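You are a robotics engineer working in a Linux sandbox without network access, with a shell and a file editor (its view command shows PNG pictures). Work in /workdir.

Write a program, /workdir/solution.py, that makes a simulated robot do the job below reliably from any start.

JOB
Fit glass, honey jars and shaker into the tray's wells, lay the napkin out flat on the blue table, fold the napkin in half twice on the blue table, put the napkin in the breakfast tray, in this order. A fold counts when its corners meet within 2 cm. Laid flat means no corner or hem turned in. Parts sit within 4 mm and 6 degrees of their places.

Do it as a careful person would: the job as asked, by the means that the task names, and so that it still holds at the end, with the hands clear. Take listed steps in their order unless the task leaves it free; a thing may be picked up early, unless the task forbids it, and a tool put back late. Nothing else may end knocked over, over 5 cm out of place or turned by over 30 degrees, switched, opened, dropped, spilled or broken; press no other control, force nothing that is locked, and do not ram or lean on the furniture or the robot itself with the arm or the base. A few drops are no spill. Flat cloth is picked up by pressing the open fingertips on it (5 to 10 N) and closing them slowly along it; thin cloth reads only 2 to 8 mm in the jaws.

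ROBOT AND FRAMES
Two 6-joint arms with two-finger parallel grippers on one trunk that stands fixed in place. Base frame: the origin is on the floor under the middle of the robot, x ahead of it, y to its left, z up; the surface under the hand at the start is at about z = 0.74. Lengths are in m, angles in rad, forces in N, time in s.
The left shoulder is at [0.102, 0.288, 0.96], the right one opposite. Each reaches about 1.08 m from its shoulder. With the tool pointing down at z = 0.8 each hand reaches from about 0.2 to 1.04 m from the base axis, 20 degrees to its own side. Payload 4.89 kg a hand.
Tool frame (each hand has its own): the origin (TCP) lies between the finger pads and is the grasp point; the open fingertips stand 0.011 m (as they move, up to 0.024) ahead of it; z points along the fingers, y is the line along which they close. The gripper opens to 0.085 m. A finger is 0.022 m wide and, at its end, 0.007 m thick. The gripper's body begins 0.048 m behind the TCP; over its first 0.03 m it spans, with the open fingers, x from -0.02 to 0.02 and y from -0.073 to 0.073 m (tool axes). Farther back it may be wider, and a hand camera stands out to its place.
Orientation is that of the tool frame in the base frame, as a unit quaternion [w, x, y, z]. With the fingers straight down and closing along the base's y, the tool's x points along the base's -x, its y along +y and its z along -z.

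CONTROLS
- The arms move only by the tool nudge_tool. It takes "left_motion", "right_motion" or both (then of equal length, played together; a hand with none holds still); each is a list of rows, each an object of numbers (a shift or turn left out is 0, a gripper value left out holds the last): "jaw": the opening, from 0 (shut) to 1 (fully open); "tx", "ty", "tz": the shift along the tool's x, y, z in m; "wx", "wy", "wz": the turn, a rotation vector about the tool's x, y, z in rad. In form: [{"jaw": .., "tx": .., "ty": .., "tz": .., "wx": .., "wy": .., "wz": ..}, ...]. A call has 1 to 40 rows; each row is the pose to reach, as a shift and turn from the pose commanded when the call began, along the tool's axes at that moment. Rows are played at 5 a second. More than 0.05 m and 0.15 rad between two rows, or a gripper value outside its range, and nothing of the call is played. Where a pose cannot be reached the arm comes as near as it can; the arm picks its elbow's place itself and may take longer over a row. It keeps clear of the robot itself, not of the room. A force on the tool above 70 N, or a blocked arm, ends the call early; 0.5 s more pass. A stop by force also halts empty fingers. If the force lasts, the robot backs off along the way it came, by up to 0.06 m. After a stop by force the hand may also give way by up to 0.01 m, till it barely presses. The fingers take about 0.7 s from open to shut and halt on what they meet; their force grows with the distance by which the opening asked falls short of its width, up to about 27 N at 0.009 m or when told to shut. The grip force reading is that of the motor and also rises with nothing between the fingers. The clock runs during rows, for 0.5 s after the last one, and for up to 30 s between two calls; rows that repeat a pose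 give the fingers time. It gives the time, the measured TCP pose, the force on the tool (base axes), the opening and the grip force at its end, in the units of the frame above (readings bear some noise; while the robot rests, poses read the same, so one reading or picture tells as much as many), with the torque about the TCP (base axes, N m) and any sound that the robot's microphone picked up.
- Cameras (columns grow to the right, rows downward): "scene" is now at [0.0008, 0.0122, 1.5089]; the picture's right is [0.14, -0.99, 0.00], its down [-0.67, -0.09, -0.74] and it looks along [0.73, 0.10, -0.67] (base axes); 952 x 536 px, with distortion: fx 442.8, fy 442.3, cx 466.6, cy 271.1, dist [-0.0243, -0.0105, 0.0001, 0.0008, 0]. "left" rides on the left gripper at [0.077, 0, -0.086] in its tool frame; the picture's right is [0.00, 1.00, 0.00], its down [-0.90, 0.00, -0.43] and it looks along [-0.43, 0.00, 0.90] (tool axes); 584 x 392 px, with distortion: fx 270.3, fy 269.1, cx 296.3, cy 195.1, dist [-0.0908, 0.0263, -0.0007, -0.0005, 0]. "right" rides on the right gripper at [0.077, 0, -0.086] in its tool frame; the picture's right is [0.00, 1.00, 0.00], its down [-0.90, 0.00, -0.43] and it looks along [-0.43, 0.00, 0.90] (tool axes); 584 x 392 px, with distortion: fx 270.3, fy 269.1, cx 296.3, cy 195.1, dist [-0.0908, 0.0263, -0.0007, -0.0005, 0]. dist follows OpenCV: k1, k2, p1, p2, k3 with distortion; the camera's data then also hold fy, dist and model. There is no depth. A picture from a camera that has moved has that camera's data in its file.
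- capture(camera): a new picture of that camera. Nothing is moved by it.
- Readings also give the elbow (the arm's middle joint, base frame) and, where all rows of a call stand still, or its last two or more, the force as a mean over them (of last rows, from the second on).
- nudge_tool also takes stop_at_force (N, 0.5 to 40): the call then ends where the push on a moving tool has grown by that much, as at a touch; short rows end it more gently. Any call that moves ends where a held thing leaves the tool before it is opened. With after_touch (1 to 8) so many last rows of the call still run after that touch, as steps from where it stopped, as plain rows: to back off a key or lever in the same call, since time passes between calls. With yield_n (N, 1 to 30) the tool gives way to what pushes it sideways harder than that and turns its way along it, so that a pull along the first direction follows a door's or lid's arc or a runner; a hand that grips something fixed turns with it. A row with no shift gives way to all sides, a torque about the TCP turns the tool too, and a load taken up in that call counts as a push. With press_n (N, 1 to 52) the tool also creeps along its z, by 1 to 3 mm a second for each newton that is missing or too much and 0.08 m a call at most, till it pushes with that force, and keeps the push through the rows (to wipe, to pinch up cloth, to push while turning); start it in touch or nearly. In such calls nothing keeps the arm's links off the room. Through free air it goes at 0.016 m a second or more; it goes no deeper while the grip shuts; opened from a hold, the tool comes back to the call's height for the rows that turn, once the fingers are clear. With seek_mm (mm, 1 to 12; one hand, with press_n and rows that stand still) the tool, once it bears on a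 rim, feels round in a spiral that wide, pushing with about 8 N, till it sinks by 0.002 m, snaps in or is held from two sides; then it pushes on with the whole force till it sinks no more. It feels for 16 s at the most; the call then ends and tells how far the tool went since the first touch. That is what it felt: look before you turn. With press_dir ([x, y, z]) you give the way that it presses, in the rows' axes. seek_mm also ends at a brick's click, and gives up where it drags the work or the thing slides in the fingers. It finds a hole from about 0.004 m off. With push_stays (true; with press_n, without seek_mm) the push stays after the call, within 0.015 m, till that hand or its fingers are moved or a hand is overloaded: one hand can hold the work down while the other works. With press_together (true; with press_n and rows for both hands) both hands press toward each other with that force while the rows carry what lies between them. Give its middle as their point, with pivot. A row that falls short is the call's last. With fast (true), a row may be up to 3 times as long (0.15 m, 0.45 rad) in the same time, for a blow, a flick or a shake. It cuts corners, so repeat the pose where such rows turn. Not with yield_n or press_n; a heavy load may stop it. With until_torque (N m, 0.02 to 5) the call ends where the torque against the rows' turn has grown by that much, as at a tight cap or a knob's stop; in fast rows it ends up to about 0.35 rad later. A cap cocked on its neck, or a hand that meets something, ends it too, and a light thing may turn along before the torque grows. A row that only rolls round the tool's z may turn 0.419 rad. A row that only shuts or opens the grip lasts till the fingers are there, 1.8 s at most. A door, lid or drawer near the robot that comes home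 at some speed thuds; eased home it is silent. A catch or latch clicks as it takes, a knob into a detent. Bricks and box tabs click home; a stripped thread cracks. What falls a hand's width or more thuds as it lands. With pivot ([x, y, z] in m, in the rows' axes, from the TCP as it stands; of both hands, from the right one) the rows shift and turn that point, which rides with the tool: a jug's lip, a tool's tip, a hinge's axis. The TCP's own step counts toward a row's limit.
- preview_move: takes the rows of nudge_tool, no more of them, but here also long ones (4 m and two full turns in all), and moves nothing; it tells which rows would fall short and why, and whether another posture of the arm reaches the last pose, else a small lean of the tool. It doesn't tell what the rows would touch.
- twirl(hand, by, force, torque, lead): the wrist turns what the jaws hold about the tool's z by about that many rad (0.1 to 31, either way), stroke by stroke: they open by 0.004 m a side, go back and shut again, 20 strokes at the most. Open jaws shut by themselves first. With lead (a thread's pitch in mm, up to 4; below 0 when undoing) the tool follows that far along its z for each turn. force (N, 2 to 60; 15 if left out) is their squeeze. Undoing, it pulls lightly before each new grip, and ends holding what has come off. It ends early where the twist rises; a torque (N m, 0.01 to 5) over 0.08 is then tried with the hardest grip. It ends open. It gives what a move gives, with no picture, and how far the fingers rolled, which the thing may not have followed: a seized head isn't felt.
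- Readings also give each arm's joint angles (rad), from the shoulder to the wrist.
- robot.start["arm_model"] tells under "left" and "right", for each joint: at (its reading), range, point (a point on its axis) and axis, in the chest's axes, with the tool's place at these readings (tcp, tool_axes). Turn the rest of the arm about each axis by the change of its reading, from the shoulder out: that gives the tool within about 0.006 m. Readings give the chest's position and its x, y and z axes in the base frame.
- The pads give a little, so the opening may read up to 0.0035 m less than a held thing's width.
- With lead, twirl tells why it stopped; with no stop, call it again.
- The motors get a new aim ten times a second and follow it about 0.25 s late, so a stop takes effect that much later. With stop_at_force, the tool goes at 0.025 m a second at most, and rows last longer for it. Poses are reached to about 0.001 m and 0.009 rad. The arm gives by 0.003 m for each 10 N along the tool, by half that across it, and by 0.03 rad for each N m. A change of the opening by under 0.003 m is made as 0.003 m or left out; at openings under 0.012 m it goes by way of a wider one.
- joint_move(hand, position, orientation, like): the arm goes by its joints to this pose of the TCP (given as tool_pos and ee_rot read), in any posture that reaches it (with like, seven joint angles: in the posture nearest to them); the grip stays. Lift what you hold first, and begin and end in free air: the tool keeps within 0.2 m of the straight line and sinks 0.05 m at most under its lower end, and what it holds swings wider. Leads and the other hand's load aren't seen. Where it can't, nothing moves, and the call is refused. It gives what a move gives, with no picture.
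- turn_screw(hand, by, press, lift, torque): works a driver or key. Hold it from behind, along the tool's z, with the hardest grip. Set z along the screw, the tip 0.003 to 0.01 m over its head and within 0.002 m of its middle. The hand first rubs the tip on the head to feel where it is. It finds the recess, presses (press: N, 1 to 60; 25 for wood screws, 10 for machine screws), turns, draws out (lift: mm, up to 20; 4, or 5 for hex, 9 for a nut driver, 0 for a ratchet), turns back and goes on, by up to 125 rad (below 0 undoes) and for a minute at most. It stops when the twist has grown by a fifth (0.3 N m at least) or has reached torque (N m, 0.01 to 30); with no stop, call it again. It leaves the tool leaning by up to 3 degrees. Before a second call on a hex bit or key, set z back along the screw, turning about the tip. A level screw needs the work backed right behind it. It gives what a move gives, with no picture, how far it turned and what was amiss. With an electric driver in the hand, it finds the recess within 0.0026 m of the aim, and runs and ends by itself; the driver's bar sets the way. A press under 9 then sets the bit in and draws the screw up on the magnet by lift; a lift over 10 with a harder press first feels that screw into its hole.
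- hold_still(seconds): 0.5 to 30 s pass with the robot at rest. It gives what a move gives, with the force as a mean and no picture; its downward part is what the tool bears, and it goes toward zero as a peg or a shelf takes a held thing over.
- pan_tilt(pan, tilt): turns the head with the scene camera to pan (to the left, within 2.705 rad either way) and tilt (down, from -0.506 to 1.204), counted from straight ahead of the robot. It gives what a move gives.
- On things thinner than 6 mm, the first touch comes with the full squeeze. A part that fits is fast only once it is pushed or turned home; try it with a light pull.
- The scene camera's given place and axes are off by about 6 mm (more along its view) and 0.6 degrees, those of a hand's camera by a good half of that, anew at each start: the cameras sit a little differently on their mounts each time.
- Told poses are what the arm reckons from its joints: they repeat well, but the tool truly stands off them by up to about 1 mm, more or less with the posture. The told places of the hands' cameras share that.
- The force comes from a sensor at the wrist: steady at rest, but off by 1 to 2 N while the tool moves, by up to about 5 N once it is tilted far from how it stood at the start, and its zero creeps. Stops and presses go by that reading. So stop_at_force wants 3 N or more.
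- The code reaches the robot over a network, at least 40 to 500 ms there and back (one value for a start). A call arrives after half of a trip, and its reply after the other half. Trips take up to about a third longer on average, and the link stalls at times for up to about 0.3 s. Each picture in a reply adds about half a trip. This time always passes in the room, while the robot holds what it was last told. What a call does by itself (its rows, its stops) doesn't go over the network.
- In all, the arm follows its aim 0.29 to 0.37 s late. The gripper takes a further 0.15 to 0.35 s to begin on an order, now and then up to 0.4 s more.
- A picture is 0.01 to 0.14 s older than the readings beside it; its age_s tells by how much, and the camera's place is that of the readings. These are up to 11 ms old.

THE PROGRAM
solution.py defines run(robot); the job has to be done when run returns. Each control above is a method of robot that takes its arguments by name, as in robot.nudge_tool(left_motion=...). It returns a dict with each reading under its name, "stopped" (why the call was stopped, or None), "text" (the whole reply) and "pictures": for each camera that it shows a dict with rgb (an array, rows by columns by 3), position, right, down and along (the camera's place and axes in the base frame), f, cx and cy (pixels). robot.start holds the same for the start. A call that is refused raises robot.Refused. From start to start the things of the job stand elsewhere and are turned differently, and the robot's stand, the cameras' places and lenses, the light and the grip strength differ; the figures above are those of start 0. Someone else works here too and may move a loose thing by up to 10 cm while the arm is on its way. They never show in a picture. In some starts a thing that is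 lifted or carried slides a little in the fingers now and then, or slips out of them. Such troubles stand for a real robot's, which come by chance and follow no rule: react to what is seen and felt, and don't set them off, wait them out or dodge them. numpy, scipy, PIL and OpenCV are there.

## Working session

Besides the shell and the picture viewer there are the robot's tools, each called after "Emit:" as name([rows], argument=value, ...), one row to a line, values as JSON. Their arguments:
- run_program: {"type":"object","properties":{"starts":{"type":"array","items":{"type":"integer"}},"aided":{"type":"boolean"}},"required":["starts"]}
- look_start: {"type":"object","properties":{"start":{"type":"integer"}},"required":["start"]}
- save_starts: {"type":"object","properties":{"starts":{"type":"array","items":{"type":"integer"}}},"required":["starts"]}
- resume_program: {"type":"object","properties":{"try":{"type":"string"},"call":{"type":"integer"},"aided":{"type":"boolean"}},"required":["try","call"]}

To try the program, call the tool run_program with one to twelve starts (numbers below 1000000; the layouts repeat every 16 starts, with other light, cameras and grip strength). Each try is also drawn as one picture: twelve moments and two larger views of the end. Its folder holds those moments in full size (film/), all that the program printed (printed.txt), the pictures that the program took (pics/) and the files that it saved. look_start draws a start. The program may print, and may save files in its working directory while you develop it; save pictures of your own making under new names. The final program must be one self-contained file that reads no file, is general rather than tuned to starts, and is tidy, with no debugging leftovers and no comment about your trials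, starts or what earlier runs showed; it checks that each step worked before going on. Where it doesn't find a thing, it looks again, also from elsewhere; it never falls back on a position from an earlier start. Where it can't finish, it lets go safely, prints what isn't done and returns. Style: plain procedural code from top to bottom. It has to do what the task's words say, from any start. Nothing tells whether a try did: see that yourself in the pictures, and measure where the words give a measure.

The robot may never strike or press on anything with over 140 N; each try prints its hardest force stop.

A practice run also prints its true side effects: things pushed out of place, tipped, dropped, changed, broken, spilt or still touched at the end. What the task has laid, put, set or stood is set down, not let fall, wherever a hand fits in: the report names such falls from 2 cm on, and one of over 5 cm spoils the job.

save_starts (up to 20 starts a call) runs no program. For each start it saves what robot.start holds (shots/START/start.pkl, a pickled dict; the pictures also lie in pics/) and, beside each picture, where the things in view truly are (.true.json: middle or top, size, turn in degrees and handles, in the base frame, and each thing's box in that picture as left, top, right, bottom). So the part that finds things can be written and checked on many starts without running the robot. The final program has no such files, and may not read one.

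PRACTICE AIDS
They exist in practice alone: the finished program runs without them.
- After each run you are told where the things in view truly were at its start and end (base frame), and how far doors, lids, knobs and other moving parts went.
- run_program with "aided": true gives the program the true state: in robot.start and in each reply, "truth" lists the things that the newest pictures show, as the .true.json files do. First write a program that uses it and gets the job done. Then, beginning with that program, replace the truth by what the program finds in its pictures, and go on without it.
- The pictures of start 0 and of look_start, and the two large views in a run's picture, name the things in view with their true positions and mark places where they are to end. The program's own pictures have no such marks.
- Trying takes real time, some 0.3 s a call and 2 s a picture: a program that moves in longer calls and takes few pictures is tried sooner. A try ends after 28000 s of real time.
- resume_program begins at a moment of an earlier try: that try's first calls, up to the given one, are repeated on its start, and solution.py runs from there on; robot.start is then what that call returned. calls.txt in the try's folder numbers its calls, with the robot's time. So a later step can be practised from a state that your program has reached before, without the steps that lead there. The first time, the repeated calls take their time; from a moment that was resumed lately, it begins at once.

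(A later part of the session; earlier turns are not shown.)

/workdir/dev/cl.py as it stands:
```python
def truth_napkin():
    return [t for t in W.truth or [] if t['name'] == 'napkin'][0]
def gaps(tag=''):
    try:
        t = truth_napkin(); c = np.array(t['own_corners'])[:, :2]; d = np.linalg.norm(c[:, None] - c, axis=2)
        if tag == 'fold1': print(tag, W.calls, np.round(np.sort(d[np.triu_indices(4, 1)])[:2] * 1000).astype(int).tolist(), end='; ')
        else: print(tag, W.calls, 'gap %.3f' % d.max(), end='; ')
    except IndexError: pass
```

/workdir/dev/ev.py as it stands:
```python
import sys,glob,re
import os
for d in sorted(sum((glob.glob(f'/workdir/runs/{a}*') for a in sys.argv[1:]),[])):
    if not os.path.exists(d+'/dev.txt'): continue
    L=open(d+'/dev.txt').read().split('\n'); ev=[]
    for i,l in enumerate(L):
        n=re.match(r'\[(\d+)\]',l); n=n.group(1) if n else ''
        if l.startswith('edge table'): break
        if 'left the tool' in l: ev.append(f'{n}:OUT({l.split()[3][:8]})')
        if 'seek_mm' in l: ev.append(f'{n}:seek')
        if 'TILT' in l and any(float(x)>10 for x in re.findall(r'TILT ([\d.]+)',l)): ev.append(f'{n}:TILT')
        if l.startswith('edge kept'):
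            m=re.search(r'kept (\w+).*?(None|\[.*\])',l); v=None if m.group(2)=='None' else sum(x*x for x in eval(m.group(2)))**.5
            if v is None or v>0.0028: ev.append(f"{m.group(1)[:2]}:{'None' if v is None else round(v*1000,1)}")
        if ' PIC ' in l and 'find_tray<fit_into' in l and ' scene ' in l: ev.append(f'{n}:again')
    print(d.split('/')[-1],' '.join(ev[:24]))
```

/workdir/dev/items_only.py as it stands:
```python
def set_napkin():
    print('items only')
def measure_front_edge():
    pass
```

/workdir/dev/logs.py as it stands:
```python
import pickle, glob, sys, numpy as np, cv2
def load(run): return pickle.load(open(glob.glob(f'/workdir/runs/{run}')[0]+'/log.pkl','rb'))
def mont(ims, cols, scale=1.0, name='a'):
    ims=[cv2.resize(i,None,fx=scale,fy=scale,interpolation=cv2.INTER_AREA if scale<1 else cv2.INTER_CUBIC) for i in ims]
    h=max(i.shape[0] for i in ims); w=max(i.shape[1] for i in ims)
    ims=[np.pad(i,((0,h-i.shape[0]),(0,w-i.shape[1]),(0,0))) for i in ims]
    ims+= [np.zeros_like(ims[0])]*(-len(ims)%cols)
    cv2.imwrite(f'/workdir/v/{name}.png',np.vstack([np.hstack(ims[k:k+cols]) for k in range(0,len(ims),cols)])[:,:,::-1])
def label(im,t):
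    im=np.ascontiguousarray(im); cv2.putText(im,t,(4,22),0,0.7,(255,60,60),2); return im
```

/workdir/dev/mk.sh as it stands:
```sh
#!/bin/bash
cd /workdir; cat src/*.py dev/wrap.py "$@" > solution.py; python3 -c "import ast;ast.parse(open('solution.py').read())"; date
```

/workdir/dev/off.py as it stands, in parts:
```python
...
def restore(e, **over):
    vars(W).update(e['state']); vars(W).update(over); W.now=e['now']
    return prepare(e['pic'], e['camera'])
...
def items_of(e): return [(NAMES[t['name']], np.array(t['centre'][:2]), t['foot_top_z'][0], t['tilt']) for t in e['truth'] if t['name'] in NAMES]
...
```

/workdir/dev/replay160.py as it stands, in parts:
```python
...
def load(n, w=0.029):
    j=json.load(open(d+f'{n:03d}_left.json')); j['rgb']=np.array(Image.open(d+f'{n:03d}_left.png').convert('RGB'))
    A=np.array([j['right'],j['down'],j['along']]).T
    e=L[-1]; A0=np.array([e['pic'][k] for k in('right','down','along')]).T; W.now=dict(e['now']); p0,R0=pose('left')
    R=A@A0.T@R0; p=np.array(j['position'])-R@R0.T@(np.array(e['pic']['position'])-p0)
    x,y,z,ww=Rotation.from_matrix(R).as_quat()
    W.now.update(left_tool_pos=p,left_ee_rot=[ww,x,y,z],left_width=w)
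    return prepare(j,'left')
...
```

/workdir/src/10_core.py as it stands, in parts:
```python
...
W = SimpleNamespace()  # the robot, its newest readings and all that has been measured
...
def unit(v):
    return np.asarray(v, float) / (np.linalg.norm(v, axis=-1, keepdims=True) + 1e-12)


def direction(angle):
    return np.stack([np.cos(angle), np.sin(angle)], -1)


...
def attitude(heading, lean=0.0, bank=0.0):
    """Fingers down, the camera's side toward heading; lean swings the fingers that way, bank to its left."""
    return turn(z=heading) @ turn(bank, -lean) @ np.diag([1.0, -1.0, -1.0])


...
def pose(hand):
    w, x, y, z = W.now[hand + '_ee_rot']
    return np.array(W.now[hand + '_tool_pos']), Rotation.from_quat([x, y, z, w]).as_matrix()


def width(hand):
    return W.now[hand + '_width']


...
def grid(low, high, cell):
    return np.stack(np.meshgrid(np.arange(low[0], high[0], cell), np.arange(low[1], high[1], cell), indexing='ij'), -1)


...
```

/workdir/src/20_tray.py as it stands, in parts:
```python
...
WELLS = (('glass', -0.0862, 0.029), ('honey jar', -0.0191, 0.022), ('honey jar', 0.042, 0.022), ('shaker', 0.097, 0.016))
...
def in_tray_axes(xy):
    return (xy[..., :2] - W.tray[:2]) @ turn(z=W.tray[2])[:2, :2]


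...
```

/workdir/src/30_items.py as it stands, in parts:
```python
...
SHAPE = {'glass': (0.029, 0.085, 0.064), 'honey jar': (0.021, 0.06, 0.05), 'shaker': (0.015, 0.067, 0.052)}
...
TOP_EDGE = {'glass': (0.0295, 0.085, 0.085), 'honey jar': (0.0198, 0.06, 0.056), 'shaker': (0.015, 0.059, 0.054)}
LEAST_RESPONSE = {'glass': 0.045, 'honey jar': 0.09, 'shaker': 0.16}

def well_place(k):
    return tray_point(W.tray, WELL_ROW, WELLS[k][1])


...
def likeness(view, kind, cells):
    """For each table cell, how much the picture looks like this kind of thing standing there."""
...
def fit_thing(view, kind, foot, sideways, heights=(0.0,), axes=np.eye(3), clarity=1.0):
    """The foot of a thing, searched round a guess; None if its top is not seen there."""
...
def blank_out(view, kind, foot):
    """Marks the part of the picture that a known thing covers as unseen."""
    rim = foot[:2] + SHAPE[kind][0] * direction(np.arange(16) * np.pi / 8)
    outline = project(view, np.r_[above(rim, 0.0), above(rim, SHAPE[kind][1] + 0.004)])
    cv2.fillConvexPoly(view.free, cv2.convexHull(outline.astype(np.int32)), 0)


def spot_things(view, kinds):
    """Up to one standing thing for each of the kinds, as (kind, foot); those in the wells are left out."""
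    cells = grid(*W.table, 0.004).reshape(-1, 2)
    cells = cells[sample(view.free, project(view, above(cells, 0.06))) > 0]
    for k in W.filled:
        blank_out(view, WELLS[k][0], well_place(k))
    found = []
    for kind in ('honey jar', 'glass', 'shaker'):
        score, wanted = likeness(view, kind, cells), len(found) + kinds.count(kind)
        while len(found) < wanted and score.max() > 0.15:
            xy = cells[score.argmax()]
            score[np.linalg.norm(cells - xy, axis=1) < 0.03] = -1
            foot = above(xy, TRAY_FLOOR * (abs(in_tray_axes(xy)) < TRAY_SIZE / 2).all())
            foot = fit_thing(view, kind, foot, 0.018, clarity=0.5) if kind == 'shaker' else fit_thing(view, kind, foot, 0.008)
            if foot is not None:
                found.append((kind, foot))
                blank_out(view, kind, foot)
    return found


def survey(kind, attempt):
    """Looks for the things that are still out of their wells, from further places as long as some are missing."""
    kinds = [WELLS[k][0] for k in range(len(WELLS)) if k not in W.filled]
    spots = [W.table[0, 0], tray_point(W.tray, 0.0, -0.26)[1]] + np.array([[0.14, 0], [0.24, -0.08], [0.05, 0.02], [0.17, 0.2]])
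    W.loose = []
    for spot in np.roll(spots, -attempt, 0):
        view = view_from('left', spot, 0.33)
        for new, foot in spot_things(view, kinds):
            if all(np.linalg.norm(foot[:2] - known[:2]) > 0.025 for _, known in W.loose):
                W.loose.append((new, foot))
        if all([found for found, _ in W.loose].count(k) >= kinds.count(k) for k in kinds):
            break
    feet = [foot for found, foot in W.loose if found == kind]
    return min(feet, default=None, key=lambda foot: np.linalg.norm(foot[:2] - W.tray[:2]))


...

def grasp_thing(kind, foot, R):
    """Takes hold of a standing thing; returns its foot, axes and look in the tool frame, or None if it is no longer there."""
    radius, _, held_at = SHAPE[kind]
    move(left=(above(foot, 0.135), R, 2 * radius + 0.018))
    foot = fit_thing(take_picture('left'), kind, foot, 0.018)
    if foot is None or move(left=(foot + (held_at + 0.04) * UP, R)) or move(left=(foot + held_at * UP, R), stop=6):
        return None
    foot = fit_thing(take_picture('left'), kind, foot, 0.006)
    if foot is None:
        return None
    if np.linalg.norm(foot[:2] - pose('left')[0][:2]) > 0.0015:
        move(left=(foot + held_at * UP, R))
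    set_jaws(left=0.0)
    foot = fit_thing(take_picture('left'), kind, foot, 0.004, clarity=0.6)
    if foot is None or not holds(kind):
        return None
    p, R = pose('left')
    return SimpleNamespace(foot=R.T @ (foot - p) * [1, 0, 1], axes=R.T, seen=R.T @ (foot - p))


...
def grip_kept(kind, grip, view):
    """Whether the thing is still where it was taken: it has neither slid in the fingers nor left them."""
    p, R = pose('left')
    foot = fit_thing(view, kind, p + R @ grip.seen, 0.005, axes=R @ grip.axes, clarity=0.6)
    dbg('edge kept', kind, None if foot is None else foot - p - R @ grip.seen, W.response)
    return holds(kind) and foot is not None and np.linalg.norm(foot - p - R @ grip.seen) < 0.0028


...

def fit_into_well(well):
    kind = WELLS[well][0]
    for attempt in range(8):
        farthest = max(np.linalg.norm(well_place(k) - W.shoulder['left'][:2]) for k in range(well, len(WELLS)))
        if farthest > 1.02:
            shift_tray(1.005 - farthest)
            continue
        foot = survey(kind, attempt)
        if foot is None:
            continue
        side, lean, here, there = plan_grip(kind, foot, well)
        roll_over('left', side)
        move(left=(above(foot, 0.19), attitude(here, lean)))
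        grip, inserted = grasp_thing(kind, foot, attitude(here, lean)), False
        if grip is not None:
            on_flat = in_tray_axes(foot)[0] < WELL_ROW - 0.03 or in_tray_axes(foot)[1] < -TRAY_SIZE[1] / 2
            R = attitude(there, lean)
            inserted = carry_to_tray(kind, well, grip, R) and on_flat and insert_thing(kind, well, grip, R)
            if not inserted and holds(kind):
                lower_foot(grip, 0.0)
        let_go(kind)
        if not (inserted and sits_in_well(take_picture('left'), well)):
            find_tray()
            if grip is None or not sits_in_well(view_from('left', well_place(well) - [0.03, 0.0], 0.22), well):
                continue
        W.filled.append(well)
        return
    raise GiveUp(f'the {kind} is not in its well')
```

View /workdir/v/a.png

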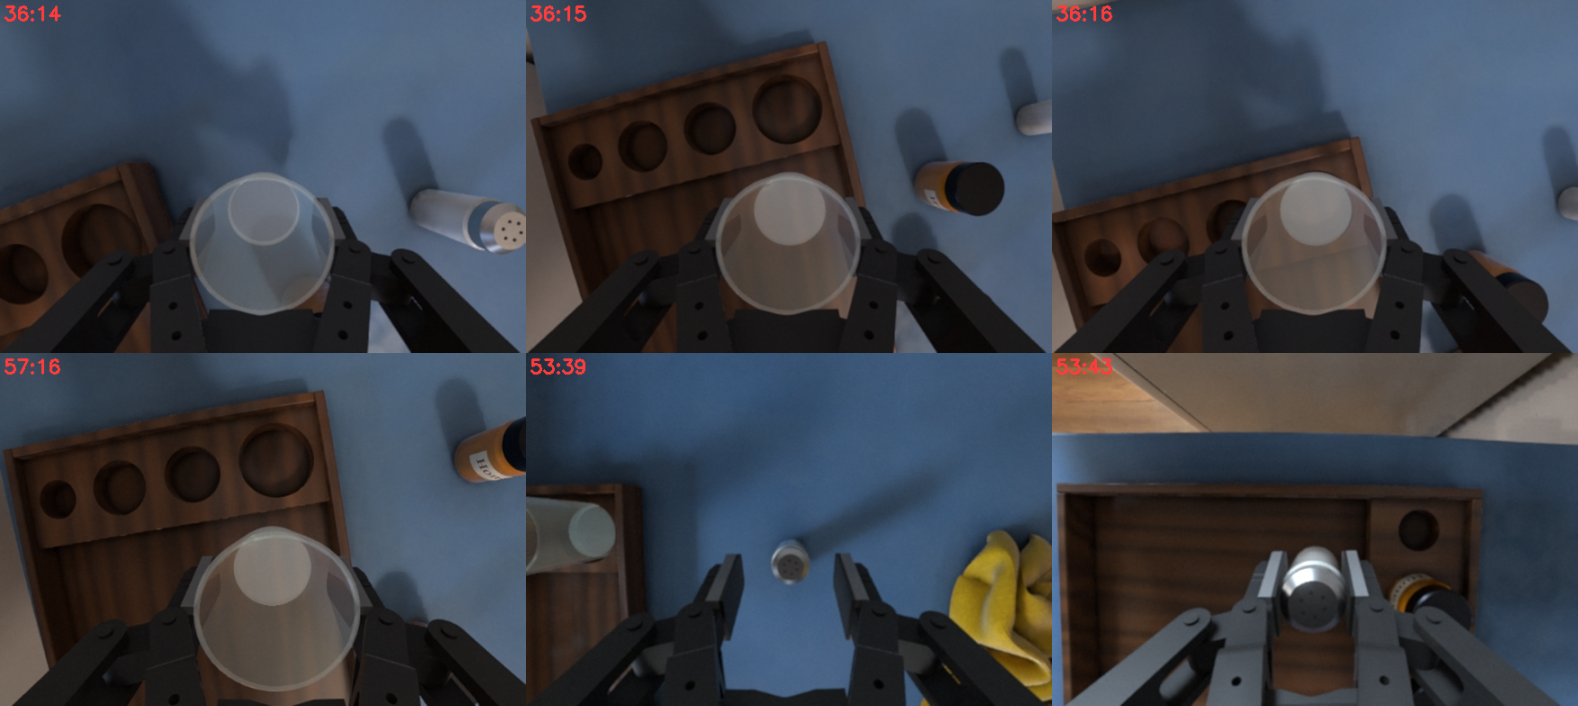

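```bash
cd /workdir; cat > dev/falsepos.py <<'E'
exec(open('/workdir/dev/off.py').read())
import pickle, os, collections
from multiprocessing import Pool
def dbg(*a): pass
def job(d):
    out=[]; rng=np.random.default_rng(2)
    L=pickle.load(open(d+'/log.pkl','rb')); grip=None
    for i,e in enumerate(L):
        tag=e['tag'].split('<')[0]
        if tag not in ('grasp_thing','carry_to_tray','insert_thing') or not e['truth']: continue
        v=restore(e); k=len(W.filled); kind=WELLS[k][0]; p,R=pose('left')
        its=[t for t in items_of(e) if t[0]==kind]
        if not its: continue
        t=min(its,key=lambda t:np.linalg.norm(t[1]-p[:2])); foot=np.r_[t[1],t[2]+W.table_z-0.74]
        if np.linalg.norm(t[1]-p[:2])>0.01: continue
        shut=width('left')<2*SHAPE[kind][0]+0.006
        if not shut:
            if p[2]-W.table_z<0.1: continue
            for _ in range(2):
                g=foot+np.r_[rng.uniform(0.022,0.06)*direction(rng.uniform(0,6.28)),0]
                f=fit_thing(v,kind,g,0.018,clarity=-99)
                if min(np.linalg.norm(f[:2]-u[1]) for u in its)>0.004: out.append(('moved',kind,W.response/LEAST_RESPONSE[kind]))
        else:
            f0=fit_thing(v,kind,foot,0.005,clarity=-99)
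            for _ in range(3):
                g=f0+np.r_[unit(R[:2,0])*rng.uniform(0.005,0.02)*rng.choice([-1,1]),0]
                f=fit_thing(v,kind,g,0.005,clarity=-99)
                out.append(('slid',kind,W.response/LEAST_RESPONSE[kind] if np.linalg.norm(f-g)<0.0028 else 0))
    return out
ds=sorted(d for p in ('051','064','067') for d in glob.glob(f'/workdir/runs/{p}*') if os.path.exists(d+'/log.pkl'))
with Pool(2) as P: R=sum(P.map(job,ds),[])
G=collections.defaultdict(list)
for r in R: G[r[:2]].append(r[2])
for k in sorted(G):
    g=np.array(G[k]); print(k,len(g),{c:int((g>c).sum()) for c in (0.3,0.4,0.5,0.6,0.75,1.0)})
E
OMP_NUM_THREADS=1 timeout 575 python3 dev/falsepos.py 2>&1 | tail
```

```text
('moved', 'glass') 82 {0.3: 61, 0.4: 34, 0.5: 12, 0.6: 1, 0.75: 0, 1.0: 0}
('moved', 'honey jar') 182 {0.3: 138, 0.4: 96, 0.5: 55, 0.6: 36, 0.75: 18, 1.0: 5}
('moved', 'shaker') 77 {0.3: 18, 0.4: 10, 0.5: 5, 0.6: 2, 0.75: 0, 1.0: 0}
('slid', 'glass') 414 {0.3: 0, 0.4: 0, 0.5: 0, 0.6: 0, 0.75: 0, 1.0: 0}
('slid', 'honey jar') 912 {0.3: 42, 0.4: 21, 0.5: 9, 0.6: 4, 0.75: 1, 1.0: 0}
('slid', 'shaker') 432 {0.3: 58, 0.4: 42, 0.5: 31, 0.6: 23, 0.75: 12, 1.0: 8}
```

```bash
cd /workdir; cat > dev/surveymargin.py <<'E'
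exec(open('/workdir/dev/off.py').read())
import pickle, os, collections
from multiprocessing import Pool
def dbg(*a): pass
def job(d):
    out=[]
    L=pickle.load(open(d+'/log.pkl','rb')); run=0
    for i,e in enumerate(L):
        tag=e['tag'].split('<')[0]
        run=run+1 if tag=='survey' else 0
        if tag!='survey' or not e['truth']: continue
        v=restore(e); k=len(W.filled); kind=WELLS[k][0]
        for j in W.filled: blank_out(v, WELLS[j][0], well_place(j))
        for t in items_of(e):
            if t[0]!=kind or any(np.linalg.norm(t[1]-well_place(j))<0.015 for j in W.filled): continue
            foot=np.r_[t[1],t[2]+W.table_z-0.74]
            cells=t[1]+grid((-0.008,-0.008),(0.009,0.009),0.004).reshape(-1,2)
            like=likeness(v,kind,cells).max(); fit_thing(v,kind,foot,0.004,clarity=-99)
            out.append((kind,'tray' if t[2]>0.744 else 'table',round(float(like),2),round(float(W.response/LEAST_RESPONSE[kind]/(0.5 if kind=='shaker' else 1)),2),d[-11:],i,run))
    return out
ds=sorted(d for p in ('041','051','064','066','067') for d in glob.glob(f'/workdir/runs/{p}*') if os.path.exists(d+'/log.pkl'))
with Pool(2) as P: R=sum(P.map(job,ds),[])
for kind in SHAPE:
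    g=[r for r in R if r[:2]==(kind,'table')]
    print(kind,len(g),'like',[r[2:] for r in sorted(g,key=lambda r:r[2])[:4]],'\n     resp',[r[2:] for r in sorted(g,key=lambda r:r[3])[:4]])
    for n in (1,2,3,4): print('   tray view',n,[r[2:4] for r in R if r[:2]==(kind,'tray') and r[-1]==n])
E
OMP_NUM_THREADS=1 timeout 575 python3 dev/surveymargin.py 2>&1 | tail -30
```

```text
glass 44 like [(-4.23, 0.38, '067_start66', 20, 2), (0.14, 4.9, '064_start53', 12, 2), (0.45, 3.26, '051_start36', 11, 1), (0.45, 5.63, '064_start54', 11, 1)] 
     resp [(-4.23, 0.38, '067_start66', 20, 2), (0.45, 3.26, '051_start36', 11, 1), (0.57, 3.78, '041_start16', 11, 1), (0.6, 3.88, '051_start29', 11, 1)]
   tray view 1 [(-9.0, 0.05), (-25.76, 0.43), (-9.0, 0.15), (-4.9, 0.53), (-4.43, 0.98), (-9.0, 0.21), (1.17, 1.83), (-4.74, 0.13)]
   tray view 2 [(1.31, 6.13), (1.0, 6.44), (1.14, 6.49), (1.14, 6.73), (1.12, 5.69), (1.08, 6.94), (1.31, 3.45)]
   tray view 3 [(1.24, 7.03), (0.93, 8.54), (1.4, 10.75)]
   tray view 4 []
honey jar 164 like [(-36.0, 1.25, '067_start67', 44, 2), (-22.39, 1.59, 'start160012', 39, 2), (-5.85, 1.09, '051_start25', 29, 2), (-5.09, 1.69, '041_start16', 24, 2)] 
     resp [(-5.85, 1.09, '051_start25', 29, 2), (-36.0, 1.25, '067_start67', 44, 2), (-0.65, 1.38, '064_start53', 20, 2), (-0.05, 1.46, '041_start16', 23, 1)]
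   tray view 1 [(-36.0, 0.0), (-36.0, 0.0), (-36.0, 0.06), (-36.0, 0.0), (-36.0, 0.0), (-36.0, 0.11), (-22.63, 0.32), (-36.0, 0.11), (-36.0, 0.0), (-22.64, 1.4), (-36.0, 0.0), (-22.78, 1.59), (-36.0, 0.0), (-22.76, 0.16), (-36.0, 0.25), (-36.0, 0.0), (-36.0, 0.0), (-36.0, 0.0), (-36.0, 0.0), (0.23, 3.22)]
   tray view 2 [(0.27, 2.39), (0.11, 3.69), (0.43, 2.75), (0.22, 2.05), (-36.0, 0.0), (0.22, 2.88), (0.31, 3.43), (0.05, 2.46), (-36.0, 0.0), (0.29, 2.52), (-36.0, 0.23), (0.12, 2.64), (-36.0, 0.0), (0.25, 2.68), (0.38, 3.96), (-0.03, 1.8), (0.23, 3.35), (0.05, 2.56), (-36.0, 0.06)]
   tray view 3 [(0.28, 3.61), (0.3, 3.54), (0.29, 3.57), (0.37, 3.86), (0.33, 3.51), (0.36, 3.49), (0.29, 3.94), (0.12, 3.66), (0.19, 3.39)]
   tray view 4 [(-36.0, 0.0)]
shaker 46 like [(0.02, 1.18, '041_start20', 42, 1), (0.21, 1.37, 'start160012', 35, 1), (0.23, 2.33, '064_start50', 35, 1), (0.27, 1.67, '041_start23', 35, 1)] 
     resp [(0.81, 0.87, '064_start53', 37, 1), (0.67, 1.17, '041_start20', 46, 1), (0.02, 1.18, '041_start20', 42, 1), (0.45, 1.24, '051_start36', 34, 1)]
   tray view 1 [(-44.52, 0.0), (-44.52, 0.0), (-44.52, 0.0), (-44.52, 0.0), (-44.52, 0.0), (-44.52, 0.0), (-44.52, 0.0), (-44.52, 0.0)]
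   tray view 2 [(-44.52, 0.0), (0.89, 1.5), (-44.52, 0.0), (-44.52, 0.0), (-44.52, 0.0), (-40.37, 0.0), (-44.52, 0.0), (-44.52, 0.0)]
   tray view 3 [(1.44, 1.81), (1.22, 2.22), (1.3, 2.37), (1.36, 1.88), (1.28, 2.93), (1.35, 2.25), (1.51, 3.2)]
   tray view 4 []
```

```bash
cd /workdir; python3 - <<'E'
p='src/30_items.py'; s=open(p).read()
def rep(a,b):
    global s
    assert s.count(a)==1,(a,s.count(a)); s=s.replace(a,b)
rep("def spot_things(view, kinds):","def spot_things(view, kinds, clarity):")
rep("score.max() > 0.15:","score.max() > 0.15 * clarity ** 2:")
rep("""            foot = fit_thing(view, kind, foot, 0.018, clarity=0.5) if kind == 'shaker' else fit_thing(view, kind, foot, 0.008)
""","""            sideways, least = (0.018, 0.5 * clarity) if kind == 'shaker' else (0.008, 1.0)
            foot = fit_thing(view, kind, foot, sideways, clarity=least)
""")
rep("def survey(kind, attempt):","def survey(kind, attempt, clarity):")
rep("spot_things(view, kinds):\n            if all","spot_things(view, kinds, clarity):\n            if all")
rep("def grasp_thing(kind, foot, R):","def grasp_thing(kind, foot, R, clarity):")
rep("kind, foot, 0.018)\n    if foot is None or move","kind, foot, 0.018, clarity=clarity)\n    if foot is None or move")
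rep("kind, foot, 0.006)\n    if foot is None:","kind, foot, 0.006, clarity=clarity)\n    if foot is None:")
rep("kind, foot, 0.004, clarity=0.6)","kind, foot, 0.004, clarity=0.6 * clarity)")
rep("axes=R.T, seen=R.T @ (foot - p))","axes=R.T, seen=R.T @ (foot - p), clarity=0.6 * clarity)")
rep("axes=R @ grip.axes, clarity=0.6)","axes=R @ grip.axes, clarity=grip.clarity)")
rep("        foot = survey(kind, attempt)\n","        clarity = 1.0 if attempt < 2 else 0.6\n        foot = survey(kind, attempt, clarity)\n")
rep("grasp_thing(kind, foot, attitude(here, lean)), False","grasp_thing(kind, foot, attitude(here, lean), clarity), False")
rep("def fit_into_well(well):\n","def fit_into_well(well):\n    \"\"\"Seats the well's thing and checks it; later attempts make do with a fainter sight of it, for poor light.\"\"\"\n")
rep("'glass': 0.045, 'honey jar': 0.09","'glass': 0.04, 'honey jar': 0.09")
open(p,'w').write(s)
E
cat > dev/surveyfp.py <<'E'
exec(open('/workdir/dev/off.py').read())
import pickle, os, collections
from multiprocessing import Pool
def dbg(*a): pass
def job(d):
    out=[]
    L=pickle.load(open(d+'/log.pkl','rb'))
    for i,e in enumerate(L):
        if e['tag'].split('<')[0]!='survey' or not e['truth']: continue
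        for c in (1.0,0.6):
            v=restore(e); k=len(W.filled)
            for kind,f in spot_things(v,[WELLS[j][0] for j in range(k,4)],c):
                err=min([np.linalg.norm(t[1]-f[:2]) for t in items_of(e) if t[0]==kind],default=1)
                out.append((c,kind,err>0.012,d[-11:],i,np.round(in_tray_axes(f),2).tolist()))
    return out
ds=sorted(d for p in ('041','051','064','066','067') for d in glob.glob(f'/workdir/runs/{p}*') if os.path.exists(d+'/log.pkl'))
with Pool(2) as P: R=sum(P.map(job,ds),[])
for c in (1.0,0.6):
    for kind in SHAPE:
        g=[r for r in R if r[:2]==(c,kind)]; print(c,kind,'true',sum(not r[2] for r in g),'false',sum(r[2] for r in g),[r[3:] for r in g if r[2]][:8])
E
OMP_NUM_THREADS=1 timeout 575 python3 dev/surveyfp.py 2>&1 | tail -30
```

```text
1.0 glass true 50 false 0 []
1.0 honey jar true 290 false 5 [('064_start53', 12, [0.1, -0.12]), ('start160012', 21, [0.07, -0.04]), ('067_start63', 21, [0.06, -0.04]), ('067_start67', 26, [0.07, -0.04]), ('067_start67', 65, [-0.16, -0.15])]
1.0 shaker true 250 false 0 []
0.6 glass true 50 false 0 []
0.6 honey jar true 294 false 11 [('051_start30', 41, [0.03, 0.06]), ('064_start53', 12, [0.1, -0.12]), ('start160012', 20, [0.1, -0.12]), ('start160012', 21, [0.07, -0.04]), ('start160012', 56, [-0.15, -0.15]), ('067_start62', 55, [-0.16, -0.15]), ('067_start63', 21, [0.06, -0.04]), ('067_start67', 26, [0.07, -0.04])]
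0.6 shaker true 259 false 2 [('051_start25', 29, [0.03, -0.35]), ('067_start63', 20, [0.07, -0.1])]
```

```bash
cd /workdir; cat > dev/force_retry.py <<'E'
_insert = insert_thing; _SEEN = []
def insert_thing(kind, well, grip, R):
    if _SEEN.count(well) < 2:
        _SEEN.append(well); dbg('FORCED')
        return False
    return _insert(kind, well, grip, R)
E
dev/mk.sh dev/cl.py dev/items_only.py dev/force_retry.py
```

```text
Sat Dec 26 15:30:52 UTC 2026
```

Emit:
run_program(starts=[68,69,70,71,72,73,74,75], aided=true)

```text
start 68: the program ran to its end; ended at 379 s after 280 calls; force stops 0; side effects: none; picture: runs/068_start68/film.png
truly, at the start (base frame, m): breakfast tray middle [0.84, 0.429, 0.755], turned -178.0 degrees; juice glass middle [0.951, 0.233, 0.783], turned -87.0 degrees; honey jar middle [0.777, 0.243, 0.77], turned -84.0 degrees; honey jar middle [0.871, 0.222, 0.77], turned -117.0 degrees; salt shaker middle [0.913, 0.113, 0.773], turned -59.0 degrees; napkin middle [0.823, -0.12, 0.759], its own corners [[0.855, -0.084, 0.74], [0.915, -0.179, 0.743], [0.846, -0.227, 0.741], [0.706, -0.003, 0.742]], 25% lying open; blue table top [0.89, 0.1, 0.74], turned 0.0 degrees; breakfast tray top [0.802, 0.427, 0.746], turned -178.0 degrees
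truly, at the end (base frame, m): breakfast tray middle [0.84, 0.428, 0.755], turned -178.0 degrees; juice glass middle [0.965, 0.347, 0.789], turned -93.0 degrees; honey jar middle [0.962, 0.414, 0.776], turned 116.0 degrees; honey jar middle [0.958, 0.476, 0.776], turned 61.0 degrees; salt shaker middle [0.957, 0.531, 0.779], turned 160.0 degrees; napkin middle [0.823, -0.12, 0.759], its own corners [[0.855, -0.084, 0.74], [0.915, -0.179, 0.743], [0.846, -0.227, 0.741], [0.706, -0.003, 0.742]], 25% lying open; blue table top [0.89, 0.1, 0.74], turned 0.0 degrees; breakfast tray top [0.802, 0.427, 0.746], turned -178.0 degrees; burner grate middle [0.917, 0.877, 0.965], turned 0.0 degrees; burner cap middle [0.918, 0.878, 0.954], turned 0.0 degrees; burner grate middle [0.684, 0.877, 0.965], turned 0.0 degrees; burner cap middle [0.685, 0.878, 0.954], turned 0.0 degrees
truly, parts that move: back right burner knob turns from 0 (shut) to 180 (open) degrees: 0 at the start, 0 to 0 on the way, 0 at the end
items 279; items only
The job is done.

start 69: the program ran to its end; ended at 369 s after 285 calls; force stops 0; side effects: none; picture: runs/068_start69/film.png
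truly, at the start (base frame, m): breakfast tray middle [0.819, 0.4, 0.755], turned -180.0 degrees; juice glass middle [0.889, 0.223, 0.783], turned -87.0 degrees; honey jar middle [0.788, 0.22, 0.77], turned -112.0 degrees; honey jar middle [0.849, 0.094, 0.77], turned -98.0 degrees; salt shaker middle [0.916, 0.119, 0.773], turned -112.0 degrees; napkin middle [0.823, -0.12, 0.759], its own corners [[0.855, -0.084, 0.74], [0.915, -0.179, 0.743], [0.846, -0.227, 0.741], [0.706, -0.003, 0.742]], 25% lying open; blue table top [0.89, 0.1, 0.74], turned 0.0 degrees; breakfast tray top [0.781, 0.4, 0.746], turned -180.0 degrees
truly, at the end (base frame, m): breakfast tray middle [0.819, 0.4, 0.755], turned -180.0 degrees; juice glass middle [0.939, 0.315, 0.789], turned -86.0 degrees; honey jar middle [0.939, 0.381, 0.776], turned 88.0 degrees; honey jar middle [0.939, 0.443, 0.776], turned 136.0 degrees; salt shaker middle [0.939, 0.499, 0.779], turned 110.0 degrees; napkin middle [0.823, -0.12, 0.759], its own corners [[0.855, -0.084, 0.74], [0.915, -0.179, 0.743], [0.846, -0.227, 0.741], [0.706, -0.003, 0.742]], 25% lying open; blue table top [0.89, 0.1, 0.74], turned 0.0 degrees; breakfast tray top [0.781, 0.4, 0.746], turned -180.0 degrees; burner grate middle [0.917, 0.877, 0.965], turned 0.0 degrees; burner cap middle [0.918, 0.878, 0.954], turned 0.0 degrees
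truly, parts that move: back right burner knob turns from 0 (shut) to 180 (open) degrees: 0 at the start, 0 to 0 on the way, 0 at the end
items 284; items only
The job is done.

start 70: the program ran to its end; ended at 422 s after 289 calls; force stops 0; side effects: none; picture: runs/068_start70/film.png
truly, at the start (base frame, m): breakfast tray middle [0.851, 0.406, 0.755], turned -176.0 degrees; juice glass middle [0.912, 0.211, 0.783], turned -95.0 degrees; honey jar middle [0.79, 0.209, 0.77], turned -72.0 degrees; honey jar middle [0.87, 0.121, 0.77], turned -130.0 degrees; salt shaker middle [0.778, 0.119, 0.773], turned -74.0 degrees; napkin middle [0.823, -0.12, 0.759], its own corners [[0.855, -0.084, 0.74], [0.915, -0.179, 0.743], [0.846, -0.227, 0.741], [0.706, -0.003, 0.742]], 25% lying open; blue table top [0.89, 0.1, 0.74], turned 0.0 degrees; breakfast tray top [0.813, 0.404, 0.746], turned -176.0 degrees
truly, at the end (base frame, m): breakfast tray middle [0.797, 0.451, 0.755], turned -177.0 degrees; juice glass middle [0.922, 0.373, 0.789], turned -83.0 degrees; honey jar middle [0.917, 0.439, 0.776], turned 117.0 degrees; honey jar middle [0.914, 0.5, 0.776], turned 54.0 degrees; salt shaker middle [0.912, 0.555, 0.779], turned 145.0 degrees; napkin middle [0.823, -0.12, 0.759], its own corners [[0.855, -0.084, 0.74], [0.915, -0.179, 0.743], [0.846, -0.227, 0.741], [0.706, -0.003, 0.742]], 25% lying open; blue table top [0.89, 0.1, 0.74], turned 0.0 degrees; breakfast tray top [0.759, 0.449, 0.746], turned -177.0 degrees; burner grate middle [0.917, 0.877, 0.965], turned 0.0 degrees; burner grate middle [0.684, 0.877, 0.965], turned 0.0 degrees; burner cap middle [0.685, 0.878, 0.954], turned 0.0 degrees
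truly, parts that move: back right burner knob turns from 0 (shut) to 180 (open) degrees: 0 at the start, 0 to 0 on the way, 0 at the end
items 288; items only
The job is done.

start 71: the program ran to its end; ended at 525 s after 336 calls; force stops 0; side effects: none; picture: runs/068_start71/film.png
truly, at the start (base frame, m): breakfast tray middle [0.826, 0.418, 0.755], turned 177.0 degrees; juice glass middle [0.902, 0.219, 0.783], turned -95.0 degrees; honey jar middle [0.783, 0.238, 0.77], turned -75.0 degrees; honey jar middle [0.894, 0.091, 0.77], turned -116.0 degrees; salt shaker middle [0.773, 0.12, 0.773], turned -110.0 degrees; napkin middle [0.823, -0.12, 0.759], its own corners [[0.855, -0.084, 0.74], [0.915, -0.179, 0.743], [0.846, -0.227, 0.741], [0.706, -0.003, 0.742]], 25% lying open; blue table top [0.89, 0.1, 0.74], turned 0.0 degrees; breakfast tray top [0.788, 0.419, 0.746], turned 177.0 degrees
truly, at the end (base frame, m): breakfast tray middle [0.826, 0.418, 0.755], turned 177.0 degrees; juice glass middle [0.943, 0.327, 0.789], turned -99.0 degrees; honey jar middle [0.947, 0.394, 0.776], turned 125.0 degrees; honey jar middle [0.949, 0.455, 0.776], turned 87.0 degrees; salt shaker middle [0.951, 0.51, 0.779], turned 92.0 degrees; napkin middle [0.826, -0.114, 0.757], its own corners [[0.86, -0.076, 0.741], [0.918, -0.174, 0.744], [0.851, -0.222, 0.741], [0.705, -0.003, 0.742]], 26% lying open; blue table top [0.89, 0.1, 0.74], turned 0.0 degrees; breakfast tray top [0.788, 0.419, 0.746], turned 177.0 degrees; burner grate middle [0.917, 0.877, 0.965], turned 0.0 degrees; burner cap middle [0.918, 0.878, 0.954], turned 0.0 degrees
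truly, parts that move: back right burner knob turns from 0 (shut) to 180 (open) degrees: 0 at the start, 0 to 0 on the way, 0 at the end
items 335; items only
The job is done.

start 72: the program ran to its end; ended at 354 s after 285 calls; force stops 0; side effects: none; picture: runs/068_start72/film.png
truly, at the start (base frame, m): breakfast tray middle [0.808, 0.419, 0.755], turned 178.0 degrees; juice glass middle [0.947, 0.23, 0.783], turned -97.0 degrees; honey jar middle [0.844, 0.241, 0.77], turned -93.0 degrees; honey jar middle [0.903, 0.112, 0.77], turned -89.0 degrees; salt shaker middle [0.794, 0.163, 0.773], turned -108.0 degrees; napkin middle [0.823, -0.12, 0.759], its own corners [[0.855, -0.084, 0.74], [0.915, -0.179, 0.743], [0.846, -0.227, 0.741], [0.706, -0.003, 0.742]], 25% lying open; blue table top [0.89, 0.1, 0.74], turned 0.0 degrees; breakfast tray top [0.77, 0.42, 0.746], turned 178.0 degrees
truly, at the end (base frame, m): breakfast tray middle [0.808, 0.419, 0.755], turned 178.0 degrees; juice glass middle [0.927, 0.33, 0.789], turned -103.0 degrees; honey jar middle [0.929, 0.397, 0.776], turned 107.0 degrees; honey jar middle [0.929, 0.458, 0.776], turned 91.0 degrees; salt shaker middle [0.93, 0.513, 0.779], turned 88.0 degrees; napkin middle [0.823, -0.12, 0.759], its own corners [[0.855, -0.084, 0.74], [0.915, -0.179, 0.743], [0.846, -0.227, 0.741], [0.706, -0.003, 0.742]], 25% lying open; blue table top [0.89, 0.1, 0.74], turned 0.0 degrees; breakfast tray top [0.77, 0.42, 0.746], turned 178.0 degrees; burner grate middle [0.917, 0.877, 0.965], turned 0.0 degrees; burner grate middle [0.684, 0.877, 0.965], turned 0.0 degrees; burner cap middle [0.685, 0.878, 0.954], turned 0.0 degrees
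truly, parts that move: back right burner knob turns from 0 (shut) to 180 (open) degrees: 0 at the start, 0 to 0 on the way, 0 at the end
items 284; items only
The job is done.

start 73: the program ran to its end; ended at 392 s after 301 calls; force stops 0; side effects: none; picture: runs/068_start73/film.png
truly, at the start (base frame, m): breakfast tray middle [0.835, 0.414, 0.755], turned 178.0 degrees; juice glass middle [0.907, 0.229, 0.783], turned -87.0 degrees; honey jar middle [0.769, 0.229, 0.77], turned -97.0 degrees; honey jar middle [0.925, 0.145, 0.77], turned -122.0 degrees; salt shaker middle [0.882, 0.056, 0.773], turned -97.0 degrees; napkin middle [0.823, -0.12, 0.759], its own corners [[0.855, -0.084, 0.74], [0.915, -0.179, 0.743], [0.846, -0.227, 0.741], [0.706, -0.003, 0.742]], 25% lying open; blue table top [0.89, 0.1, 0.74], turned 0.0 degrees; breakfast tray top [0.797, 0.415, 0.746], turned 178.0 degrees
truly, at the end (base frame, m): breakfast tray middle [0.839, 0.419, 0.755], turned 177.0 degrees; juice glass middle [0.955, 0.328, 0.789], turned -83.0 degrees; honey jar middle [0.958, 0.394, 0.776], turned 101.0 degrees; honey jar middle [0.962, 0.456, 0.776], turned 89.0 degrees; salt shaker middle [0.965, 0.509, 0.779], turned 104.0 degrees; napkin middle [0.823, -0.12, 0.759], its own corners [[0.855, -0.084, 0.74], [0.915, -0.179, 0.743], [0.846, -0.227, 0.741], [0.706, -0.003, 0.742]], 25% lying open; blue table top [0.89, 0.1, 0.74], turned 0.0 degrees; breakfast tray top [0.801, 0.421, 0.746], turned 177.0 degrees; burner grate middle [0.684, 0.877, 0.965], turned 0.0 degrees
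truly, parts that move: back right burner knob turns from 0 (shut) to 180 (open) degrees: 0 at the start, 0 to 0 on the way, 0 at the end
items 300; items only
The job is done.

start 74: the program ran to its end; ended at 500 s after 317 calls; force stops 0; side effects: none; picture: runs/068_start74/film.png
truly, at the start (base frame, m): breakfast tray middle [0.849, 0.423, 0.755], turned 179.0 degrees; juice glass middle [0.928, 0.219, 0.783], turned -78.0 degrees; honey jar middle [0.786, 0.233, 0.77], turned -89.0 degrees; honey jar middle [0.88, 0.125, 0.77], turned -86.0 degrees; salt shaker middle [0.804, 0.103, 0.773], turned -109.0 degrees; napkin middle [0.823, -0.12, 0.759], its own corners [[0.855, -0.084, 0.74], [0.915, -0.179, 0.743], [0.846, -0.227, 0.741], [0.706, -0.003, 0.742]], 25% lying open; blue table top [0.89, 0.1, 0.74], turned 0.0 degrees; breakfast tray top [0.811, 0.423, 0.746], turned 179.0 degrees
truly, at the end (base frame, m): breakfast tray middle [0.856, 0.432, 0.755], turned 179.0 degrees; juice glass middle [0.975, 0.342, 0.789], turned -90.0 degrees; honey jar middle [0.976, 0.409, 0.776], turned 115.0 degrees; honey jar middle [0.978, 0.472, 0.776], turned 91.0 degrees; salt shaker middle [0.979, 0.527, 0.779], turned 92.0 degrees; napkin middle [0.823, -0.12, 0.759], its own corners [[0.855, -0.084, 0.74], [0.915, -0.179, 0.743], [0.846, -0.227, 0.741], [0.706, -0.003, 0.742]], 25% lying open; blue table top [0.89, 0.1, 0.74], turned 0.0 degrees; breakfast tray top [0.818, 0.432, 0.746], turned 179.0 degrees; burner grate middle [0.684, 0.877, 0.965], turned 0.0 degrees
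truly, parts that move: back right burner knob turns from 0 (shut) to 180 (open) degrees: 0 at the start, 0 to 0 on the way, 0 at the end
items 316; items only
The job is done.

start 75: the program ran to its end; ended at 398 s after 294 calls; force stops 0; side effects: none; picture: runs/068_start75/film.png
truly, at the start (base frame, m): breakfast tray middle [0.807, 0.425, 0.755], turned -180.0 degrees; juice glass middle [0.916, 0.215, 0.783], turned -68.0 degrees; honey jar middle [0.751, 0.196, 0.77], turned -76.0 degrees; honey jar middle [0.927, 0.135, 0.77], turned -78.0 degrees; salt shaker middle [0.861, 0.067, 0.773], turned -66.0 degrees; napkin middle [0.823, -0.12, 0.759], its own corners [[0.855, -0.084, 0.74], [0.915, -0.179, 0.743], [0.846, -0.227, 0.741], [0.706, -0.003, 0.742]], 25% lying open; blue table top [0.89, 0.1, 0.74], turned 0.0 degrees; breakfast tray top [0.769, 0.424, 0.746], turned -180.0 degrees
truly, at the end (base frame, m): breakfast tray middle [0.807, 0.425, 0.755], turned -180.0 degrees; juice glass middle [0.928, 0.338, 0.789], turned -69.0 degrees; honey jar middle [0.928, 0.405, 0.776], turned 129.0 degrees; honey jar middle [0.927, 0.467, 0.776], turned 83.0 degrees; salt shaker middle [0.928, 0.523, 0.779], turned 152.0 degrees; napkin middle [0.823, -0.12, 0.759], its own corners [[0.855, -0.084, 0.74], [0.915, -0.179, 0.743], [0.846, -0.227, 0.741], [0.706, -0.003, 0.742]], 25% lying open; blue table top [0.89, 0.1, 0.74], turned 0.0 degrees; breakfast tray top [0.769, 0.424, 0.746], turned -180.0 degrees; burner grate middle [0.917, 0.877, 0.965], turned 0.0 degrees; burner grate middle [0.684, 0.877, 0.965], turned 0.0 degrees; burner cap middle [0.685, 0.878, 0.954], turned 0.0 degrees
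truly, parts that move: back right burner knob turns from 0 (shut) to 180 (open) degrees: 0 at the start, 0 to 0 on the way, 0 at the end
items 293; items only
The job is done.
```

```bash
cd /workdir; python3 dev/ev.py 068; grep -c "tray fit None" runs/068*/dev.txt | tr '\n' ' '; cat > dev/moves.py <<'E'
import re,glob,sys
key={'tray':r'break \[([\d.-]+), ([\d.-]+)\]','napkin':r'corners \[\[([\d.-]+), ([\d.-]+)'}[sys.argv[1]]
for a in sys.argv[2:]:
  for f in glob.glob(f'/workdir/runs/{a}/dev.txt'):
    print(f); last=None; prev=[]
    for l in open(f):
        m=re.search(key,l)
        if m:
            c=(float(m[1]),float(m[2]))
            if last and abs(c[0]-last[0])+abs(c[1]-last[1])>0.004: print('   ',last,'->',c); [print('        ',p[:150].rstrip()) for p in prev[-4:]]
            last=c; prev=[]
        elif l.startswith('['): prev.append(l)
E
python3 dev/moves.py tray 068_start70; python3 dev/moves.py napkin 068_start71; grep -n "PIC.*\(grasp\|survey\)" runs/068_start71/dev.txt | grep -o "^[0-9]*:\[[0-9]*\] PIC [0-9]* left [a-z]*\|salt  \[[^]]*\]" | paste - - | awk '{k=$7 $8; if (k!=p) print; p=k}'
```

```text
068_start68 32:again 54:again 96:again 118:again 161:again 185:again 229:again 253:again
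068_start69 34:again 56:again 78:seek 100:again 122:again 166:again 190:again 236:again 260:again
068_start70 42:again 64:again 108:again 130:again 174:again 198:again 242:again 264:again
068_start71 34:again 56:again 100:again 122:again ho:None 164:again 180:again 200:again 220:again 240:again 286:again 310:again
068_start72 32:again 54:again 95:again 117:again 160:again 184:again 228:again 242:again 260:again
068_start73 34:again 56:again 80:seek 102:again 124:again 166:again 190:again 236:again 260:again 272:again 291:seek 296:again
068_start74 35:again gl:5.9 57:again 77:again 99:seek 104:again 126:again 148:again 192:again 216:again 260:again 284:again 307:seek 312:again
068_start75 34:again 56:again 100:again 122:again 167:again 191:again 235:again 259:again 271:again
runs/068_start68/dev.txt:0 runs/068_start69/dev.txt:0 runs/068_start70/dev.txt:0 runs/068_start71/dev.txt:0 runs/068_start72/dev.txt:0 runs/068_start73/dev.txt:0 runs/068_start74/dev.txt:0 runs/068_start75/dev.txt:0 /workdir/runs/068_start70/dev.txt
    (0.851, 0.406) -> (0.797, 0.451)
         [15] nudge 5 calibrate_on_tray t 22.7  l [0.9036, 0.4145, 0.8248] w 0.0853
/workdir/runs/068_start71/dev.txt
    (0.855, -0.084) -> (0.861, -0.077)
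         [235] nudge 1 grasp_thing t 358.1  l [0.8723, -0.0629, 0.7885] w 0.0605
         [236] nudge 1 set_jaws t 360.2  l [0.8723, -0.0628, 0.788] w 0.0022
18:[18] PIC 11 left survey	salt  [0.773, 0.12]
309:[278] PIC 112 left grasp	salt  [0.773, 0.121]
327:[292] PIC 118 left survey	salt  [0.873, 0.486]
354:[316] PIC 128 left survey	salt  [0.872, 0.486]
364:[326] PIC 132 left grasp	salt  [0.872, 0.488]
```

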